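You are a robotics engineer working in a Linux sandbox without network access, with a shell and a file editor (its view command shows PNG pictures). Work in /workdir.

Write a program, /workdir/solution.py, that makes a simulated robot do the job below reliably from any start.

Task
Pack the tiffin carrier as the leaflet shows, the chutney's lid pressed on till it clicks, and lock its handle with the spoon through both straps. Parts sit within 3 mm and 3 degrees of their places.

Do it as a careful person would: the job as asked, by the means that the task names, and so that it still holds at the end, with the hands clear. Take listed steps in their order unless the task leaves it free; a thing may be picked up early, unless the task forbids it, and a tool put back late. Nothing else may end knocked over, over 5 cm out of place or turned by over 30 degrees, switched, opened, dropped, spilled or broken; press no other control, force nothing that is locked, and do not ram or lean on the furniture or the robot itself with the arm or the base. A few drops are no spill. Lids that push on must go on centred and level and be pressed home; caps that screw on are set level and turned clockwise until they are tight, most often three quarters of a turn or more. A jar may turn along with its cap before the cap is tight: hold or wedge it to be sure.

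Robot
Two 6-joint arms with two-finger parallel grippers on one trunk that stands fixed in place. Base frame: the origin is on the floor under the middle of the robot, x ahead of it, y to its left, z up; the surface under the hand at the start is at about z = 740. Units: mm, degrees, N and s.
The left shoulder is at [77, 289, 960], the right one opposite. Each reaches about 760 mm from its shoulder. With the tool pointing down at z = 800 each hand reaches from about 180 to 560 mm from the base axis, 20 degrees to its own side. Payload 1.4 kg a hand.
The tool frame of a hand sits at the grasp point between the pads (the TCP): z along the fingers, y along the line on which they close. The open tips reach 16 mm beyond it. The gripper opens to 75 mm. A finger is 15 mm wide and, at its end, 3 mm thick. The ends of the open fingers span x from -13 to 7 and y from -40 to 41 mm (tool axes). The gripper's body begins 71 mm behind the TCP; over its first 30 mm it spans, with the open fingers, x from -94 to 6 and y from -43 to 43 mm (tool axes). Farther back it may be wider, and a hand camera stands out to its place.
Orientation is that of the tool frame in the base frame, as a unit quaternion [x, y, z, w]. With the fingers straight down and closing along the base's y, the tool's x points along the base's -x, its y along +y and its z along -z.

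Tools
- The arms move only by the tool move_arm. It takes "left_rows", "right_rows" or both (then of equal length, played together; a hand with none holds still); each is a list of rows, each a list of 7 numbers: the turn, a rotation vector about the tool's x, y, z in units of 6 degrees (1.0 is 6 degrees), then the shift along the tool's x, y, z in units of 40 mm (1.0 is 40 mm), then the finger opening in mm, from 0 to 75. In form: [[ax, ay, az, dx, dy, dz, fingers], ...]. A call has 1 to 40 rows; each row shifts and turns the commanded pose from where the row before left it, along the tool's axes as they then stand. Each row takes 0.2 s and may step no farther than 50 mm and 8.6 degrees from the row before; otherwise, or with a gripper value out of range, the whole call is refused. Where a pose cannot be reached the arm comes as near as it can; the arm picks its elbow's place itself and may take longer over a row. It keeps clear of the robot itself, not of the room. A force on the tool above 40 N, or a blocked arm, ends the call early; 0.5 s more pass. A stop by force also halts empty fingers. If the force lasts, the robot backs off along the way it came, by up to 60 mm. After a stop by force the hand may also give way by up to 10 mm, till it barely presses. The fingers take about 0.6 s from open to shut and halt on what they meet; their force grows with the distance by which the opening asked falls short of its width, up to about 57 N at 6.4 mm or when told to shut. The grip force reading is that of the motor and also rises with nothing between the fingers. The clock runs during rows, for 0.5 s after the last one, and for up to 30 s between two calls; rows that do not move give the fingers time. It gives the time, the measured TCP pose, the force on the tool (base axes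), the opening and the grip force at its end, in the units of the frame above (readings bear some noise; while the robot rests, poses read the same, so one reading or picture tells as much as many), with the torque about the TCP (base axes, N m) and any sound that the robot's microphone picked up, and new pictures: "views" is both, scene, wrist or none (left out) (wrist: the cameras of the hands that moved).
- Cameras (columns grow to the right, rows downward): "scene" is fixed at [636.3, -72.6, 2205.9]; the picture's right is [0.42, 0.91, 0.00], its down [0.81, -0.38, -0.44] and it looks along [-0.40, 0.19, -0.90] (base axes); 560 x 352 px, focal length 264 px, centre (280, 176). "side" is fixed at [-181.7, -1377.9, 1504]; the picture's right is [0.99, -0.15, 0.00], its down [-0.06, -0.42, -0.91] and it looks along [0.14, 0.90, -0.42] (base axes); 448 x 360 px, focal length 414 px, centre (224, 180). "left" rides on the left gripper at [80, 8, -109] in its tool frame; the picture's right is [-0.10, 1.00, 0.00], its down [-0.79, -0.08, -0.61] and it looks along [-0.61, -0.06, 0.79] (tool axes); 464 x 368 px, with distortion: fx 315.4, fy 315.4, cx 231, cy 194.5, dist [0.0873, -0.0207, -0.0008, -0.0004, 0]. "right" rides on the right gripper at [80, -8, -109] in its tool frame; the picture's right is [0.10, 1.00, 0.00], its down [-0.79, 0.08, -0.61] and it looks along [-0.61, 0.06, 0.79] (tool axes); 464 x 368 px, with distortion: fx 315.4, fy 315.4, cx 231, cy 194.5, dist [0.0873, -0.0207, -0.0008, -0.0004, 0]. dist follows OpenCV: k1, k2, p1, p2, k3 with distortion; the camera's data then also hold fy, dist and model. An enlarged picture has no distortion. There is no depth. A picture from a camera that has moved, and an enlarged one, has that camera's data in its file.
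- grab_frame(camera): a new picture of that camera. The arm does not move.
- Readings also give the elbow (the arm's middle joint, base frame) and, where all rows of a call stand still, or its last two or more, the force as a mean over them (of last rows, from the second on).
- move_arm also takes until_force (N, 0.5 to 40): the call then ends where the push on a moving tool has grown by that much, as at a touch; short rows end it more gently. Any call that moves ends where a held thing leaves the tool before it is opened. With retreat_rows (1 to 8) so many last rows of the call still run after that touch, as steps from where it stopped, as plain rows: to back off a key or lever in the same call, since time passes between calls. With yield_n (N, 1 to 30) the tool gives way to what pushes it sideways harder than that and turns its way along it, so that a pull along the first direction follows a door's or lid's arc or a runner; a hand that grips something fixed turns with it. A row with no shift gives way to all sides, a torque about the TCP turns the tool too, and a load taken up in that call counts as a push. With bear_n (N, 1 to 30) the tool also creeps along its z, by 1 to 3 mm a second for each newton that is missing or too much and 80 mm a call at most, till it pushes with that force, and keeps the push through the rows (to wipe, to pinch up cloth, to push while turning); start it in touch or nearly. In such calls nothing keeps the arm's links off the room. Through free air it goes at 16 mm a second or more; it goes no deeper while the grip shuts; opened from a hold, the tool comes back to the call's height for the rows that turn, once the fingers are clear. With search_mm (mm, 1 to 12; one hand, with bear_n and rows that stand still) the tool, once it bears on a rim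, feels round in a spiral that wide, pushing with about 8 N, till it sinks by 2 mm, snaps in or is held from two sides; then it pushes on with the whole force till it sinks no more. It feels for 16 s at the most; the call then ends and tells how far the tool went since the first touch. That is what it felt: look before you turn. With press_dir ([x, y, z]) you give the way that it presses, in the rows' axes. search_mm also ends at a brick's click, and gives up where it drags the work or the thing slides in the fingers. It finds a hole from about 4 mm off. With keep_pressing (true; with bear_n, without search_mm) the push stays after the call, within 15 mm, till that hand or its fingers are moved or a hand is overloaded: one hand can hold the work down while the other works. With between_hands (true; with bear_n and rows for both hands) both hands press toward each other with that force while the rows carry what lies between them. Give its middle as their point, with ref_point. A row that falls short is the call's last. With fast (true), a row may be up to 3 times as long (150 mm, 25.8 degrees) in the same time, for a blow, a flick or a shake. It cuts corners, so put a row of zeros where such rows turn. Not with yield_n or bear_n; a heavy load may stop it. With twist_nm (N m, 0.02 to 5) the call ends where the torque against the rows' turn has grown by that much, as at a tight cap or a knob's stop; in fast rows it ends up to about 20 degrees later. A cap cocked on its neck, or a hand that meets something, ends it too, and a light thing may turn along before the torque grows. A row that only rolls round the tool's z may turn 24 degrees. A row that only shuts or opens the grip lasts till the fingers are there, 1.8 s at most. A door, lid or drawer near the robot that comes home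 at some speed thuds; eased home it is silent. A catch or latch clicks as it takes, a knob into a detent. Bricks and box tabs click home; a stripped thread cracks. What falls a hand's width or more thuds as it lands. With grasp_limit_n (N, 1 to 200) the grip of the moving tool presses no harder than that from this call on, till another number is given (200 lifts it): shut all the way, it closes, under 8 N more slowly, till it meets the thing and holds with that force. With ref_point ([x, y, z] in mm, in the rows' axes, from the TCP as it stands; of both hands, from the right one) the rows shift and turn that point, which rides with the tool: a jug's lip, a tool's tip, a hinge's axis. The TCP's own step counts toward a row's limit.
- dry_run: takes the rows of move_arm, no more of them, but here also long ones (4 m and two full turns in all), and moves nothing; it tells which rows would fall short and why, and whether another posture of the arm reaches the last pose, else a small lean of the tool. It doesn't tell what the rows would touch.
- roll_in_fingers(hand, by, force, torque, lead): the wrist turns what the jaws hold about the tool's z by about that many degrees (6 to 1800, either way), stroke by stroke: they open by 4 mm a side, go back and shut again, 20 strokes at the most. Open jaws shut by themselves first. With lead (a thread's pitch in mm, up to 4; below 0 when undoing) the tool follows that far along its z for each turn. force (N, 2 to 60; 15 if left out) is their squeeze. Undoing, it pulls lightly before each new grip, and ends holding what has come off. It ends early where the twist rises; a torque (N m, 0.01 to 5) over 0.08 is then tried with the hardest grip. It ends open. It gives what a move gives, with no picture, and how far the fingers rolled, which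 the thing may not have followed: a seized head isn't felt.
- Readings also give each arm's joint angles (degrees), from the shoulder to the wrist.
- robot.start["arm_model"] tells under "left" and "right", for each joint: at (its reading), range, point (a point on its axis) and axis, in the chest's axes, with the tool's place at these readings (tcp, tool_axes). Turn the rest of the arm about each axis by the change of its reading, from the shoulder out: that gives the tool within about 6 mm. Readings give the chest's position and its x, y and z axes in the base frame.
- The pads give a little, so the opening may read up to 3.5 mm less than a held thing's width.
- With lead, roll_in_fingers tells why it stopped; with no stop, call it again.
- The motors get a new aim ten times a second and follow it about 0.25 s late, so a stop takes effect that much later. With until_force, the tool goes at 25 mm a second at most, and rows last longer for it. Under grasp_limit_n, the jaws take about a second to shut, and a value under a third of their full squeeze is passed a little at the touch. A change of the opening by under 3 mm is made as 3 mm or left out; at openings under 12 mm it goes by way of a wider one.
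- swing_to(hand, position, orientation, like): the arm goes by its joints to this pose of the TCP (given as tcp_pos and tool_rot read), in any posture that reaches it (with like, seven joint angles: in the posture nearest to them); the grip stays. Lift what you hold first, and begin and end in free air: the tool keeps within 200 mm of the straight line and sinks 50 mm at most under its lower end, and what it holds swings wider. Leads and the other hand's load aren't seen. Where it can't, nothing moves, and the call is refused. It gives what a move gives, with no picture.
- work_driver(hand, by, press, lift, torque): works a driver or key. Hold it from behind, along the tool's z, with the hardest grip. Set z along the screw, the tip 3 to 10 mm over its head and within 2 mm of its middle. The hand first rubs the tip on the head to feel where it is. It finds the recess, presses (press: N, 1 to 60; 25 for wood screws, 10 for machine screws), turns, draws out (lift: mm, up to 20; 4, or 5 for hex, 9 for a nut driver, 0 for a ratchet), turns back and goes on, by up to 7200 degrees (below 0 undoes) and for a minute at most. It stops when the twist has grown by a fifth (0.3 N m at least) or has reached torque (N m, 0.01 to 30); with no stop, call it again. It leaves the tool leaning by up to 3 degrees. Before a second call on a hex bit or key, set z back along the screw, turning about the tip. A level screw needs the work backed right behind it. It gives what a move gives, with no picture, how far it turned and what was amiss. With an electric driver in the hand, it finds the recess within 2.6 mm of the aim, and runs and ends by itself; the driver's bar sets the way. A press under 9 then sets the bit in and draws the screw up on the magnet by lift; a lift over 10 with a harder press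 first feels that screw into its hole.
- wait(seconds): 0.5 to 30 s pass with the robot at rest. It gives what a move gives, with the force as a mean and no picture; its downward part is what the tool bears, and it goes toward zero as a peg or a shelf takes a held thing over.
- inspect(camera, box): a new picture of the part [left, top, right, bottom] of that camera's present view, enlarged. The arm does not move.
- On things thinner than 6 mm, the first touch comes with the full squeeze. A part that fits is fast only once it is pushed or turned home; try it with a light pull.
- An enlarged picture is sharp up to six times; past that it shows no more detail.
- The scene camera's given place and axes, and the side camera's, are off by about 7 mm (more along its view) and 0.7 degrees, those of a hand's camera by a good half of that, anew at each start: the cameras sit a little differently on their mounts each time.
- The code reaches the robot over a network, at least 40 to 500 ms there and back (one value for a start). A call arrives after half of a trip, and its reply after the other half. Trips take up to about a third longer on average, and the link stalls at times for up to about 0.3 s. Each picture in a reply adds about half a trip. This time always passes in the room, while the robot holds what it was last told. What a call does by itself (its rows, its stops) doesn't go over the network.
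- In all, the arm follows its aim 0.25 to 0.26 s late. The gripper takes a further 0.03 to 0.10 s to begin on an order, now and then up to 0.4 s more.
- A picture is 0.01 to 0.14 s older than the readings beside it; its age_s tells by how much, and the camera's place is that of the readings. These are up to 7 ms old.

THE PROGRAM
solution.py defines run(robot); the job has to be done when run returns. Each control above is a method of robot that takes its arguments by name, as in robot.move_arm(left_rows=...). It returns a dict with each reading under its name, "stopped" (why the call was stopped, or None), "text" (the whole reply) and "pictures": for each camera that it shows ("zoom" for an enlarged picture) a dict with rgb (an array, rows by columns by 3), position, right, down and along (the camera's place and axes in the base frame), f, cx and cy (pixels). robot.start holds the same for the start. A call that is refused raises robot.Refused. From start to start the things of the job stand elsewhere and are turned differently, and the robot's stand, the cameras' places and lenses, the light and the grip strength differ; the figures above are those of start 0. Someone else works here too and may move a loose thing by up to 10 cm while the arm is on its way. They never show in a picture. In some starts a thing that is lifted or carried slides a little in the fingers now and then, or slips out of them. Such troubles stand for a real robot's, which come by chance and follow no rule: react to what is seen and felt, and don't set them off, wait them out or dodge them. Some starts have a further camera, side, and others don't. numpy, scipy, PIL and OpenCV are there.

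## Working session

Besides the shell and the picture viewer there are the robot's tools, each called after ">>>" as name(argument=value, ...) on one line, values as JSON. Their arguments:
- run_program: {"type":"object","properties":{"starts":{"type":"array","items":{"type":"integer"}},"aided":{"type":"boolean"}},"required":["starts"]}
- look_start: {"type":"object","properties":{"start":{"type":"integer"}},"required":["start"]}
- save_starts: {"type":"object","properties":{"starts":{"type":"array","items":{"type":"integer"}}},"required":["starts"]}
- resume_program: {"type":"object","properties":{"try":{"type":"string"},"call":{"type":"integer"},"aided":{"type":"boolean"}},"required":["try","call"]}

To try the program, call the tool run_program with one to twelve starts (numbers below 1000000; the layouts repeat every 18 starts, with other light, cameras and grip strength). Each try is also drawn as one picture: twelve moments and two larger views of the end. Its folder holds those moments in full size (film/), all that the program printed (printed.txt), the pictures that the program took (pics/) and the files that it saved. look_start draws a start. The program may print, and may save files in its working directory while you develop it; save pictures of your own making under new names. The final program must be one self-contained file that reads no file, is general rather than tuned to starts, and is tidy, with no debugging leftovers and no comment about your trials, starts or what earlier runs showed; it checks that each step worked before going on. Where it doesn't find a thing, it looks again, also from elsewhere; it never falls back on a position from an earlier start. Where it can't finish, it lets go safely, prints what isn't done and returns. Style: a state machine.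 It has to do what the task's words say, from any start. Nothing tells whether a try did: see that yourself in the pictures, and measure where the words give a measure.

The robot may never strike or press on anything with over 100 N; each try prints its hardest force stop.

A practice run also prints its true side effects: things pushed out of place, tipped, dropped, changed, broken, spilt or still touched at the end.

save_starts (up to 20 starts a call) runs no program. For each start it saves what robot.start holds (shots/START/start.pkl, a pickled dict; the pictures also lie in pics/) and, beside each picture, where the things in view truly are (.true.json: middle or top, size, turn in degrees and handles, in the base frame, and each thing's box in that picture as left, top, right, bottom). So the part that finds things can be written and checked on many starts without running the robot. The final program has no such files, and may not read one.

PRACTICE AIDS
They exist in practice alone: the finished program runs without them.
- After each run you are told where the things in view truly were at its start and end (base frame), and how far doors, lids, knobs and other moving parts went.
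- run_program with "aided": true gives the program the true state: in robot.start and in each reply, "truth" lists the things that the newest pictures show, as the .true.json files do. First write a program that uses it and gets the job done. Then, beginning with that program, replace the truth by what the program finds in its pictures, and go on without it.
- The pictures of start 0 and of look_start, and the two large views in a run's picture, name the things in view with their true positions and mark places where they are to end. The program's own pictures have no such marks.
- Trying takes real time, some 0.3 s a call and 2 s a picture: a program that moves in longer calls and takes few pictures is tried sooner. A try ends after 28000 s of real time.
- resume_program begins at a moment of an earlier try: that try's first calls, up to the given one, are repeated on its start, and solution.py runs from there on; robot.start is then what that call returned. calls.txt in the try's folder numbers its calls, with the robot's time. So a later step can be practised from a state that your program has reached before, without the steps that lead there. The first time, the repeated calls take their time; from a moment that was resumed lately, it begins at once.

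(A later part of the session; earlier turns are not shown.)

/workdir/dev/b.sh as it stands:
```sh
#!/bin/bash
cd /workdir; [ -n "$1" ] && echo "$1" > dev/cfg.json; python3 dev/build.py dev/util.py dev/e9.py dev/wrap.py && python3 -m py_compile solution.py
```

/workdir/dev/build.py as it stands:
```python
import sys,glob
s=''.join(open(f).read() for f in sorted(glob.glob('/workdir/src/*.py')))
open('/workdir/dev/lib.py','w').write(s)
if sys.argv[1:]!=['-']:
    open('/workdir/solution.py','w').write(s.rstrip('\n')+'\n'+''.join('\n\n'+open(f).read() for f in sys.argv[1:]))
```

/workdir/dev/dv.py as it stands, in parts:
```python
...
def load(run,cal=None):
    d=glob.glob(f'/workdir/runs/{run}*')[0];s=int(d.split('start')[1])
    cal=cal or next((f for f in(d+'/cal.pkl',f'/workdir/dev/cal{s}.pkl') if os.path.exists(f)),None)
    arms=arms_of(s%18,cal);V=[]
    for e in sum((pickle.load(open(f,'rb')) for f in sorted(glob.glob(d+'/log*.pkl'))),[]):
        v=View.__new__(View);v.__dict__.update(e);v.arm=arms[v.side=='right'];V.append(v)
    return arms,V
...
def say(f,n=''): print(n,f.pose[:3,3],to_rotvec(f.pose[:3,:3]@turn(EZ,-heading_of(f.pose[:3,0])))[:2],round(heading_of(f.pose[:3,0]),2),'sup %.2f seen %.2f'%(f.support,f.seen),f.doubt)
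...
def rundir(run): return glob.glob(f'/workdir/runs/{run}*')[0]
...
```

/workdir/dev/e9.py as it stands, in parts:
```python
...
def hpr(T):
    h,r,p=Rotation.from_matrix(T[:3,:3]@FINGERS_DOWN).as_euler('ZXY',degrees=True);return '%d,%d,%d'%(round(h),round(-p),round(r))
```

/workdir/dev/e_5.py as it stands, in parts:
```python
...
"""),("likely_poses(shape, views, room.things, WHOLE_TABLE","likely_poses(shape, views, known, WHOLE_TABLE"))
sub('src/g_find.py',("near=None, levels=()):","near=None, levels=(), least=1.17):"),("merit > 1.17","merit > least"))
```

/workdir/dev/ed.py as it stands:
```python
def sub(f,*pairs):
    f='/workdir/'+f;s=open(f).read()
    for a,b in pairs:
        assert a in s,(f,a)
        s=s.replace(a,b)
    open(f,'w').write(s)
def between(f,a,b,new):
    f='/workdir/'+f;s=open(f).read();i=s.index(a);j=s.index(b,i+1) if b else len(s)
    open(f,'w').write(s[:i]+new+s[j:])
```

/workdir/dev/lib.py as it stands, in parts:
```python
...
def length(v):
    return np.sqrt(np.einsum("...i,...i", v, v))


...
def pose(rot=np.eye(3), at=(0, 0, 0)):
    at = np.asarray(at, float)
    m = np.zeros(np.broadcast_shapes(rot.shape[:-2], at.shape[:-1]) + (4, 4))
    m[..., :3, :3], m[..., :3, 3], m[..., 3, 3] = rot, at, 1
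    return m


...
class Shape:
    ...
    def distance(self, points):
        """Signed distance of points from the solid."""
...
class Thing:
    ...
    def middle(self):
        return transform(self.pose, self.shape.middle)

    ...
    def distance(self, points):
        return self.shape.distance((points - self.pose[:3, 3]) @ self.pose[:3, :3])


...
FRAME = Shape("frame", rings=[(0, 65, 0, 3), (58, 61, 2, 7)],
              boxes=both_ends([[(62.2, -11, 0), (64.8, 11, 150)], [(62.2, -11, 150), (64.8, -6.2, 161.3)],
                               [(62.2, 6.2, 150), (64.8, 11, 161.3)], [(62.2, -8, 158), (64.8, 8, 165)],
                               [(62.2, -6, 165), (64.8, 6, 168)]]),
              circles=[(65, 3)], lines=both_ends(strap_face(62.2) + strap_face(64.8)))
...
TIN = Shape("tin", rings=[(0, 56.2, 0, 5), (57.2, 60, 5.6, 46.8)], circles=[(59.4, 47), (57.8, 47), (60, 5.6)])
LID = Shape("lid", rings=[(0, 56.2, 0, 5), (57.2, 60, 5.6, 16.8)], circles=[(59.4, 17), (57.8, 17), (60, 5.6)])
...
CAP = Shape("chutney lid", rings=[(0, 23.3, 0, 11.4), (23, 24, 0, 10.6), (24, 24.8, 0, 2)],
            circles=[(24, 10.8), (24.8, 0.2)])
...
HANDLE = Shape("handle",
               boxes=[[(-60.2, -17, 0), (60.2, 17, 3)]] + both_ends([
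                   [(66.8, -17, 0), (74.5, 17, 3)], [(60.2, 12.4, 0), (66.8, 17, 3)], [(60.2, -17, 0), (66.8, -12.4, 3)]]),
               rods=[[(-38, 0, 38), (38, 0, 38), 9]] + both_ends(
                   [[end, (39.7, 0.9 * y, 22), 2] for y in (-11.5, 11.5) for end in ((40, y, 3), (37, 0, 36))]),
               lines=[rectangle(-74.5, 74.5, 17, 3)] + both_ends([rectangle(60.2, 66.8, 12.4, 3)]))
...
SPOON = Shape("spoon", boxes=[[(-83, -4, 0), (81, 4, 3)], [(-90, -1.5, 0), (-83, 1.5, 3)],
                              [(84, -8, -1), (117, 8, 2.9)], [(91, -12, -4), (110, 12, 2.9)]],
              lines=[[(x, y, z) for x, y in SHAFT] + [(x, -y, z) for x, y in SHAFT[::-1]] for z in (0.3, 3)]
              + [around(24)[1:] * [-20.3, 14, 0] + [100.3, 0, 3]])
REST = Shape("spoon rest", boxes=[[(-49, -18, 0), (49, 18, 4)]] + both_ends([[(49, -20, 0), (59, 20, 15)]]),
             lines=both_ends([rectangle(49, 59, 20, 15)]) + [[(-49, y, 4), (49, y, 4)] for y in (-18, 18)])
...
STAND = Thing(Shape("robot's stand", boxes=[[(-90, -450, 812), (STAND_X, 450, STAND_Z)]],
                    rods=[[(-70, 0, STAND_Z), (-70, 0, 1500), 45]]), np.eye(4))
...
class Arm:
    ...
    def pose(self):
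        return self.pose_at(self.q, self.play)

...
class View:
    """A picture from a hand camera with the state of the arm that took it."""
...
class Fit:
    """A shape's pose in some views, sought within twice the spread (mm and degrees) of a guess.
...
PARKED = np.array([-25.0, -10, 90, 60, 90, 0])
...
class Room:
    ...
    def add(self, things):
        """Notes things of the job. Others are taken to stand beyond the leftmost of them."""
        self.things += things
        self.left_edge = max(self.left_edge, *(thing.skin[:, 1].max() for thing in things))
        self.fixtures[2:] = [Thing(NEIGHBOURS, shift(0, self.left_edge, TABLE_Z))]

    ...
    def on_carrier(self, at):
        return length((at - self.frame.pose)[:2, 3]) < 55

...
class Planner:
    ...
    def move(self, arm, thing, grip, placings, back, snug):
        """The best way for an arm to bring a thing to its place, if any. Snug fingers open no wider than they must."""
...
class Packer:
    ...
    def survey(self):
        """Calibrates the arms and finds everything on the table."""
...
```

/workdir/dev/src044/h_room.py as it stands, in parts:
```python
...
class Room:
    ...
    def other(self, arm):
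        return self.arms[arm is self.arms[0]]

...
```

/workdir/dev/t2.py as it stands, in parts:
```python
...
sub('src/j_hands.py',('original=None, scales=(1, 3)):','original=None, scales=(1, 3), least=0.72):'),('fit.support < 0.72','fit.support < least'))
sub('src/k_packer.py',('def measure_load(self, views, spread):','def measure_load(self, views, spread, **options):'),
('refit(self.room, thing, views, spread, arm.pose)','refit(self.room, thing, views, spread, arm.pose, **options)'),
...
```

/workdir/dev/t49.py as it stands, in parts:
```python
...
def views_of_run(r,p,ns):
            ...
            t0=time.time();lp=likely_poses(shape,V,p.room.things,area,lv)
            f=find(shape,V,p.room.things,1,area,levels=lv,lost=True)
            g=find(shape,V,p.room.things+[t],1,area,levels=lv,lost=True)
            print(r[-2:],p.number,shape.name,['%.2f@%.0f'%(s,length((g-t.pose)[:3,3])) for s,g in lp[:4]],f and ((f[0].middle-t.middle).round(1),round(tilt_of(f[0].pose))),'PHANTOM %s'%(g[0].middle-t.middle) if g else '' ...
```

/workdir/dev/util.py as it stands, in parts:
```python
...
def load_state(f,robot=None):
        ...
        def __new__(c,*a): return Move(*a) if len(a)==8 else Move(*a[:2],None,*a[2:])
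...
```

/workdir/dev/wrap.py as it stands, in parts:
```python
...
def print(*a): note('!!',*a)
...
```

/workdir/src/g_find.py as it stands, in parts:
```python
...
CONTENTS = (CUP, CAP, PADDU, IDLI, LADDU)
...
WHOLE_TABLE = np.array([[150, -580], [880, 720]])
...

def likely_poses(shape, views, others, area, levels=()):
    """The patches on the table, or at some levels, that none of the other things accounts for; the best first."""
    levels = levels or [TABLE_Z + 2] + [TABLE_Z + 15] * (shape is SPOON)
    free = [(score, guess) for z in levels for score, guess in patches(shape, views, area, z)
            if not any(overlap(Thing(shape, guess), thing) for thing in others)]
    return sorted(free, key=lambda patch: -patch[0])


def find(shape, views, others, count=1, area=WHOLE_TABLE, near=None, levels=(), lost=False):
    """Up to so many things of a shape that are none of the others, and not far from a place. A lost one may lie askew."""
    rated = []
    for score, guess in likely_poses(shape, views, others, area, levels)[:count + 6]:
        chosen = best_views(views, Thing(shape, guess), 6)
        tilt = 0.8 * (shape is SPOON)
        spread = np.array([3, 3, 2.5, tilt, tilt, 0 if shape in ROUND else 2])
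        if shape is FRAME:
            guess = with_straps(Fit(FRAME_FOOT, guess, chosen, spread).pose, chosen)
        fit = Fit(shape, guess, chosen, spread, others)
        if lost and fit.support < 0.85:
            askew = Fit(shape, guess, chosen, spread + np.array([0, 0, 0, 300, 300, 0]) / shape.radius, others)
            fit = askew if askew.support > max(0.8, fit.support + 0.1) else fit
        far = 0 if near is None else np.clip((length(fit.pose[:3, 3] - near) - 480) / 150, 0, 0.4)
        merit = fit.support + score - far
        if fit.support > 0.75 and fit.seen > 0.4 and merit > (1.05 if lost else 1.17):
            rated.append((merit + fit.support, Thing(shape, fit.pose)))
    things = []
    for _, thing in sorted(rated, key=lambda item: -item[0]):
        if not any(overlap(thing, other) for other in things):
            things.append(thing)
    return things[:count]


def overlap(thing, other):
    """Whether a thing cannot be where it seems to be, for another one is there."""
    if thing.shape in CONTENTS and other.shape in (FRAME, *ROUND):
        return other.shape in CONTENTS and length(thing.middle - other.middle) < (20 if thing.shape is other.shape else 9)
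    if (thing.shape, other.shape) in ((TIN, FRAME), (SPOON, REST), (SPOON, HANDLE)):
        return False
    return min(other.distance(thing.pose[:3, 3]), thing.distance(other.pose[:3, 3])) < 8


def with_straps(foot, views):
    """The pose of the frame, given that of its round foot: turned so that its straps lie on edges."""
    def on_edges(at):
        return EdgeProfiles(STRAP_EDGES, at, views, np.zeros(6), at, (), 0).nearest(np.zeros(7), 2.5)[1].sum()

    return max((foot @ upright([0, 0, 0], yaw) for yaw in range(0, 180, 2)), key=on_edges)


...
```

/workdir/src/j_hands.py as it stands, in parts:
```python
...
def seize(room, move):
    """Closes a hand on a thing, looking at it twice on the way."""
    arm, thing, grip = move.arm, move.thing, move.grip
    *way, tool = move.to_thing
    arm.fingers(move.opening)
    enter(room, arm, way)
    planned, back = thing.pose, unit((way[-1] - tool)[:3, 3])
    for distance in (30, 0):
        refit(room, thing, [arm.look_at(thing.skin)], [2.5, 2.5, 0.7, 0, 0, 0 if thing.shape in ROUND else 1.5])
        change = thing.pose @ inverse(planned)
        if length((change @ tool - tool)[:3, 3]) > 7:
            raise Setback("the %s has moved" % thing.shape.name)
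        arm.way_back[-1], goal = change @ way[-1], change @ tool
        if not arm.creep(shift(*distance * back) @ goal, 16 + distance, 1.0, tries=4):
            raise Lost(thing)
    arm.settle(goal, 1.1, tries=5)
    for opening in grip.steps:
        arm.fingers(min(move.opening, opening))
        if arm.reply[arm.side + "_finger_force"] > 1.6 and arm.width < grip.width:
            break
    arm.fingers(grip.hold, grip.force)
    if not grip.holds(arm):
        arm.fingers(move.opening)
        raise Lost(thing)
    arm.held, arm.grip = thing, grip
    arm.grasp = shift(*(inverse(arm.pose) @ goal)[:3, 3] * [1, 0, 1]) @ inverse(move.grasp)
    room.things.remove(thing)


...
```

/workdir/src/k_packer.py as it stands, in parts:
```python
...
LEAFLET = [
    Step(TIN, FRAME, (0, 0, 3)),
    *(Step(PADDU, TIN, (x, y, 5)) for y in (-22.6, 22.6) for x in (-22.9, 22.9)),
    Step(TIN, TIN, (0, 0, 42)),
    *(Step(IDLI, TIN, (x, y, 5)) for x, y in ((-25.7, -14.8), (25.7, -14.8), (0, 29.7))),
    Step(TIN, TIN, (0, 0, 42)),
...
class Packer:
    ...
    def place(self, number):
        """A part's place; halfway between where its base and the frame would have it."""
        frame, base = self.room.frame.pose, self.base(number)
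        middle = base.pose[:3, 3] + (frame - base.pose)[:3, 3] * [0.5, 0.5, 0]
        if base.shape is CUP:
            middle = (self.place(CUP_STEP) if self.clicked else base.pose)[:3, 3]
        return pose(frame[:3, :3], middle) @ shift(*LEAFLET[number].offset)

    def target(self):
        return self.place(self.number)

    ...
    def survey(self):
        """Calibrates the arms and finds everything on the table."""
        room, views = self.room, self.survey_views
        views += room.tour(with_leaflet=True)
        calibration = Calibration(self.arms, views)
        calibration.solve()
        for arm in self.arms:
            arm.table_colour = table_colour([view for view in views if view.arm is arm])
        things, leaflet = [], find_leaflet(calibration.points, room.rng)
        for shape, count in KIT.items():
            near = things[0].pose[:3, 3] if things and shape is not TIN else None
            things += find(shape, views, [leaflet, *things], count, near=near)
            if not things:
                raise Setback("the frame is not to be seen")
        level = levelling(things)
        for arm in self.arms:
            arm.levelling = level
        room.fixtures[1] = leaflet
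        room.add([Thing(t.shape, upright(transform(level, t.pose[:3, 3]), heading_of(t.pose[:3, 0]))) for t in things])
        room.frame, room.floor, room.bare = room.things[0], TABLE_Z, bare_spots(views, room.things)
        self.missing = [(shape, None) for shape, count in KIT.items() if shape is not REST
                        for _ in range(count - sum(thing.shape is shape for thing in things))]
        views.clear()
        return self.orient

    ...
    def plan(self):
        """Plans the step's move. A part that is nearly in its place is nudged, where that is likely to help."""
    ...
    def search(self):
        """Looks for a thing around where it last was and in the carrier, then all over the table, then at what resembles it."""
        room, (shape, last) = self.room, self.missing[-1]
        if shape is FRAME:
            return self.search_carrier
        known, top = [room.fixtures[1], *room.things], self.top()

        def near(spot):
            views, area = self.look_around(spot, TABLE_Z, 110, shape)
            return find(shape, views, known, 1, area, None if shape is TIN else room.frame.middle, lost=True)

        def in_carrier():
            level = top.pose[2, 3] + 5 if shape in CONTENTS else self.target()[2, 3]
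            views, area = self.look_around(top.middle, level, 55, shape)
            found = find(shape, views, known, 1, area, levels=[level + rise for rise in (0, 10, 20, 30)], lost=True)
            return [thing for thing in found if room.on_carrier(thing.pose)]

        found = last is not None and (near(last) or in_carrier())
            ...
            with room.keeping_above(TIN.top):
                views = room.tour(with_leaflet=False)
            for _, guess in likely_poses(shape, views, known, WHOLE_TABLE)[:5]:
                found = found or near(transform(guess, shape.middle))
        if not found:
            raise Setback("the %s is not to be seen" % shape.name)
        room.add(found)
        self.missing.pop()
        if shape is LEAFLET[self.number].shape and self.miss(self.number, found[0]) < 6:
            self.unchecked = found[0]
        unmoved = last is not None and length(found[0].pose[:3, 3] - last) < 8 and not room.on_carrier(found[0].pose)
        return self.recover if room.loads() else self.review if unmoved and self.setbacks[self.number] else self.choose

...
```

```bash
cd /workdir; cat > /tmp/e4.py <<'E'
import sys; sys.path.insert(0,'dev')
from ed import *
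f='src/g_find.py'
sub(f,("def likely_poses(shape, views, others, area, levels=()):","def likely_poses(shape, views, others, area=WHOLE_TABLE, levels=()):"),
('''def find(shape, views, others, count=1, area=WHOLE_TABLE, near=None, levels=(), lost=False):
    """Up to so many things of a shape that are none of the others, and not far from a place. A lost one may lie askew."""''',
'''def find(shape, views, others, guesses, count=1, near=None, lost=False):
    """From scored guesses, up to so many things of a shape that are none of the others, and not far from a place.
    A lost one may lie askew."""'''),
("in likely_poses(shape, views, others, area, levels)[:count + 6]:","in guesses[:count + 6]:"),
("        if not any(overlap(thing, other) for other in things):","        if not any(overlap(thing, other) for other in things + others):"))
f='src/k_packer.py'
sub(f,("""            near = things[0].pose[:3, 3] if things and shape is not TIN else None
            things += find(shape, views, [leaflet, *things], count, near=near)
""","""            known, near = [leaflet, *things], things[0].pose[:3, 3] if things and shape is not TIN else None
            things += find(shape, views, known, likely_poses(shape, views, known), count, near)
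"""),
("""            return find(shape, views, known, 1, area, None if shape is TIN else room.frame.middle, lost=True)
""","""            guesses = likely_poses(shape, views, known, area)
            return find(shape, views, known, guesses, near=None if shape is TIN else room.frame.middle, lost=True)
"""),
("""            found = find(shape, views, known, 1, area, levels=[level + rise for rise in (0, 10, 20, 30)], lost=True)
            return [thing for thing in found if room.on_carrier(thing.pose)]
""","""            guesses = [(0.25, self.target())] * wanted
            guesses += likely_poses(shape, views, known, area, [level + rise for rise in (0, 10, 20, 30)])
            return find(shape, views, known, [guess for guess in guesses if room.on_carrier(guess[1])], lost=True)
"""),
("known, top = [room.fixtures[1], *room.things], self.top()","known, top, wanted = [room.fixtures[1], *room.things], self.top(), shape is LEAFLET[self.number].shape"),
("if shape is LEAFLET[self.number].shape and self.miss","if wanted and self.miss"))
sub('dev/t49.py',("""            f=find(shape,V,p.room.things,1,area,levels=lv,lost=True)
            g=find(shape,V,p.room.things+[t],1,area,levels=lv,lost=True)
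""","""            lp=[(.25,p.target())]+[g for g in lp if p.room.on_carrier(g[1])]
            f=find(shape,V,p.room.things,lp,lost=True)
            p.packed[p.number]=t;p.room.things.append(t);g=[]
            for n in [n for n in range(17) if n not in p.packed][:1]:
                p.number=n;s2=LEAFLET[n].shape;level = p.top().pose[2, 3] + 5 if s2 in CONTENTS else p.target()[2, 3]
                l2=[(.25,p.target())]+[g for g in likely_poses(s2,V,p.room.things,area,[level+k for k in(0,10,20,30)]) if p.room.on_carrier(g[1])]
                g=find(s2,V,p.room.things,l2,lost=True)
"""),("['%.2f@%.0f'%(s,length((g-t.pose)[:3,3])) for s,g in lp[:4]],",""))
E
python3 /tmp/e4.py; python3 dev/build.py -; cd dev; export OMP_NUM_THREADS=1 OPENBLAS_NUM_THREADS=1; (python3 t49.py 051_start75 051_start76 051_start78 051_start81 > o1.txt &  python3 t49.py 051_start79 051_start82 051_start86 051_start88 > o2.txt; wait); cat o1.txt o2.txt | wc -l;  cat o1.txt o2.txt | grep -E 'PHANTOM|\[\]|[2-9]\.[0-9 ][],]|, [2-9]\)|, [0-9][0-9]\)' | tr -d "'" | sed 's/array//' | cut -c1-130
cat > t50.py <<'E'
from t49 import *
p,_=load_state(sorted(glob.glob(rundir('054_start85')+'/state*search.pkl'))[0])
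top=p.top();level=top.pose[2,3]+5;area=top.middle[:2] + np.array([[-1], [1]]) * 120
for ns in ([11,13,19,20,22],[13,20,22],[11,13,19]):
  V=views_of_run('054_start85',p,ns)
  lp=[g for g in likely_poses(CAP,V,p.room.things,area,[level+k for k in(0,10,20,30)]) if p.room.on_carrier(g[1])]
  print([(round(s,2),g[:3,3]) for s,g in lp])
  for s,g in lp[:2]:
    for t in (0,12): f=Fit(CAP,g,V,[3,3,2.5,t,t,0],p.room.things);say(f)
  f=find(CAP,V,p.room.things,lp,lost=True);print(f and f[0].pose)
  if f: F=f
p.room.add(F);p.missing=[]
for a in p.arms: a.q=PARKED.copy()
print(p.plan(),p.move and (p.move.merit,hpr(p.move.to_thing[-1])))
E
python3 t50.py
```

```text
129
75 15 lid []  2s
76 15 lid []  3s
81 15 lid []  5s
79 15 lid []  2s
82 15 lid []  4s
88 15 lid []  5s
[(np.float32(0.33), array([411.34,  95.05, 849.94])), (np.float32(0.33), array([417.34,  98.05, 859.94])), (np.float32(0.26), array([423.34, 104.05, 829.94]))]
 [415.2   96.35 855.19] [-0.  0.] 0.0 sup 0.88 seen 2.46 [0.29 0.29 0.43 0.   0.   0.  ]
 [411.84  94.31 852.62] [-8.6  16.44] -1.43 sup 0.92 seen 2.66 [0.25 0.27 0.36 1.28 1.19 0.  ]
 [415.53  96.46 856.1 ] [-0.  0.] 0.0 sup 0.89 seen 2.56 [0.28 0.28 0.43 0.   0.   0.  ]
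 [414.87  95.78 856.98] [-5.    3.61] -0.27 sup 0.91 seen 2.78 [0.27 0.28 0.39 1.35 1.4  0.  ]
[[  1.    -0.     0.   415.53]
 [  0.     1.     0.    96.46]
 [ -0.    -0.     1.   856.1 ]
 [  0.     0.     0.     1.  ]]
[(np.float32(0.34), array([417.34, 101.05, 849.94])), (np.float32(0.32), array([414.34,  95.05, 859.94])), (np.float32(0.31), array([426.34, 104.05, 829.94]))]
 [415.78  97.29 854.32] [0. 0.] 0.0 sup 0.92 seen 1.46 [0.32 0.36 0.6  0.   0.   0.  ]
 [414.99  97.99 852.97] [4.11 5.42] 0.12 sup 0.90 seen 1.39 [0.33 0.38 0.62 1.5  1.68 0.  ]
 [415.56  96.89 855.62] [0. 0.] 0.0 sup 0.93 seen 1.49 [0.31 0.36 0.59 0.   0.   0.  ]
 [415.17  96.89 855.33] [0.24 2.4 ] 0.0 sup 0.94 seen 1.47 [0.32 0.38 0.59 1.33 1.61 0.  ]
[[  1.    -0.     0.   415.56]
 [  0.     1.    -0.    96.89]
 [ -0.     0.     1.   855.62]
 [  0.     0.     0.     1.  ]]
[(np.float32(0.35), array([411.34,  95.05, 849.94])), (np.float32(0.35), array([417.34,  98.05, 859.94])), (np.float32(0.28), array([420.34, 101.05, 829.94]))]
 [417.81  97.4  851.04] [0. 0.] 0.0 sup 0.84 seen 1.61 [0.32 0.27 0.56 0.   0.   0.  ]
 [412.99  94.48 853.88] [-10.32  11.96] -1.65 sup 0.95 seen 1.76 [0.27 0.24 0.39 1.6  1.39 0.  ]
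 [416.13  96.74 857.13] [-0.  0.] 0.0 sup 0.87 seen 1.83 [0.3  0.27 0.47 0.   0.   0.  ]
 [413.15  94.58 854.22] [-10.6   11.94] -1.67 sup 0.95 seen 1.79 [0.28 0.25 0.39 1.61 1.39 0.  ]
[[  0.98  -0.01   0.2  413.  ]
 [ -0.03   0.98   0.18  94.48]
 [ -0.2   -0.18   0.96 853.89]
 [  0.     0.     0.     1.  ]]
<bound method Packer.fetch of <lib.Packer object at 0x7f64f7261e80>> (np.float64(-6.0034229946906805), [20, 0, -6])
```

```bash
cd /workdir; cat > /tmp/e5.py <<'E'
import sys; sys.path.insert(0,'dev')
from ed import *
f='src/g_find.py'
between(f,'def overlap(','def with_straps(','''def overlap(thing, other):
    """Whether a thing cannot be where it seems to be, for another one is there."""
    shapes = {thing.shape, other.shape}
    if shapes <= {*CONTENTS}:
        return length(thing.middle - other.middle) < 18 / len(shapes)
    if shapes & {*CONTENTS} and shapes & {FRAME, TIN, LID} or shapes in ({TIN, FRAME}, {SPOON, REST}, {SPOON, HANDLE}):
        return False
    return min(other.distance(thing.pose[:3, 3]), thing.distance(other.pose[:3, 3])) < 8


''')
sub(f,("if lost and fit.support < 0.85:","if lost and fit.support < 0.9:"),("max(0.8, fit.support + 0.1)","max(0.8, fit.support + 0.07)"))
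E
python3 /tmp/e5.py; python3 dev/build.py -; awk '$1>=209 && $1<=226' runs/053_start84/trace.txt | cut -c1-150;  awk '$1>=176 && $1<=186' runs/053_start84/trace.txt | grep fingers; grep fingers runs/053_start84/trace.txt | tail -9
```

```text
209 F13 tin [11] [491.2 8.6 742.2] d [1.1 0.9 -0.9 0 0 -0.] sup 0.94 seen 0.74 [0.2 0.1 0.3 0 0 0.]
209 F14 tin [12] [490.6 7.5 741.6] d [-0.6 -1.1 -0.5 0 0 0.] sup 0.98 seen 0.73 [0.1 0.2 0.3 0 0 0.]
209 F15 paddu [11, 12] [464.5 26.1 747.3] d [0.7 0 0.1 0 0 -0.] sup 0.99 seen 1.14 [0.1 0.1 0.2 0 0 0.]
209 == PLACED [-0.2 0.8 0.1] t0.0 
209 -- choose 19 194
211 -- plan 19 194
211 == MOVE 2 paddu l 40,0,-10 33,0,-10 m-5.0 
212 fingers l (51,) 50.6 0.1
214 F16 paddu [13] [355.4 -150.4 745.1] d [5.2 -3.5 0.4 0 0 -0.] sup 0.33 seen 1.00 [0.3 0.2 0.6 0 0 0.]
214 F17 paddu [13] [356.5 -148.6 746.7] d [6.3 -1.6 2.1 -5.2 -3.4 0.] sup 0.34 seen 1.00 [0.9 0.5 1.6 4.9 3.6 8.]
214 !! Setback: the paddu is not where it was
214 -- recover 22 213
216 settle l [342.5 -141.8 829.3] [-0.5 0.3 -1.7 -0.1 0.3 -0.] F [0.3 -0.8 1.4]
217 fingers l (75,) 74.6 0.0
217 -- choose 22 213
217 -- search 22 213
223 F18 paddu [15, 14, 16] [350.6 -198.1 744.8] d [-0.8 -1.4 -2.2 0 0 0.] sup 1.00 seen 3.00 [0.2 0.2 0.2 0 0 0.]
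223 F19 paddu [15, 14, 16] [350.6 -198.1 744.8] d [-0.8 1.6 2.8 0 0 0.] sup 1.00 seen 3.00 [0.2 0.2 0.2 0 0 0.]
223 -- choose 26 213
225 -- plan 27 213
225 == MOVE 2 paddu l -90,25,10 -132,25,10 m-5.1 
226 fingers l (51,) 50.6 0.1
180 fingers r (42,) 42.0 0.1
181 fingers r (39,) 38.9 0.1
183 fingers r (36,) 35.4 2.2
184 fingers r (0, 1) 35.4 2.5
238 fingers l (42,) 41.6 0.1
239 fingers l (39,) 38.5 0.1
240 fingers l (36,) 35.9 1.4
241 fingers l (40,) 39.8 0.0
242 fingers l (37,) 37.0 0.5
243 fingers l (34,) 32.8 4.6
244 fingers l (0, 1) 32.8 4.0
268 fingers l (42,) 41.8 0.0
272 fingers l (75,) 74.8 0.0
```

```bash
cd /workdir; sed -i 's/_finger_force"\] > 1.6 and/_finger_force"] > 1.0 and/' src/j_hands.py; python3 dev/build.py -; cd dev; cat > t51.py <<'E'
from t49 import *
# survey on logged views: same things as before?
for r in sys.argv[1:]:
    d=rundir(r);ref,_=load_state(glob.glob(d+'/state*_orient.pkl')[0]);p,_=load_state(d+'/state0000_survey.pkl')
    n=int(next(l for l in open(d+'/trace.txt') if '-- orient' in l).split()[0]);V=[]
    for f in sorted(glob.glob(d+'/log*.pkl'))[:6]:
        for e in pickle.load(open(f,'rb')):
            if e['call']<=n: v=View.__new__(View);v.__dict__.update(e);v.arm=p.arms[v.side=='right'];v.screening=[STAND];V.append(v)
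    p.room.tour=lambda **k:V
    p.survey();print(r,p.missing,len(p.room.things),'%.1f'%max(min(length((t.pose-u.pose)[:3,3]) for u in p.room.things if u.shape is t.shape) for t in ref.room.things),flush=True)
E
export OMP_NUM_THREADS=1 OPENBLAS_NUM_THREADS=1; (python3 t51.py 051_start75 051_start76 051_start78 > o1.txt 2>&1 &  python3 t51.py 051_start79 051_start82 051_start86 > o2.txt 2>&1; wait); cat o1.txt o2.txt
```

```text
051_start75 [] 19 0.0
051_start76 [] 19 0.0
051_start78 [] 19 0.0
051_start79 [] 19 0.0
051_start82 [] 19 0.0
051_start86 [] 19 0.0
```

```bash
cd /workdir; cp -r src dev/src056; dev/b.sh '{"setbacks":10}'
```

```text
(no output)
```

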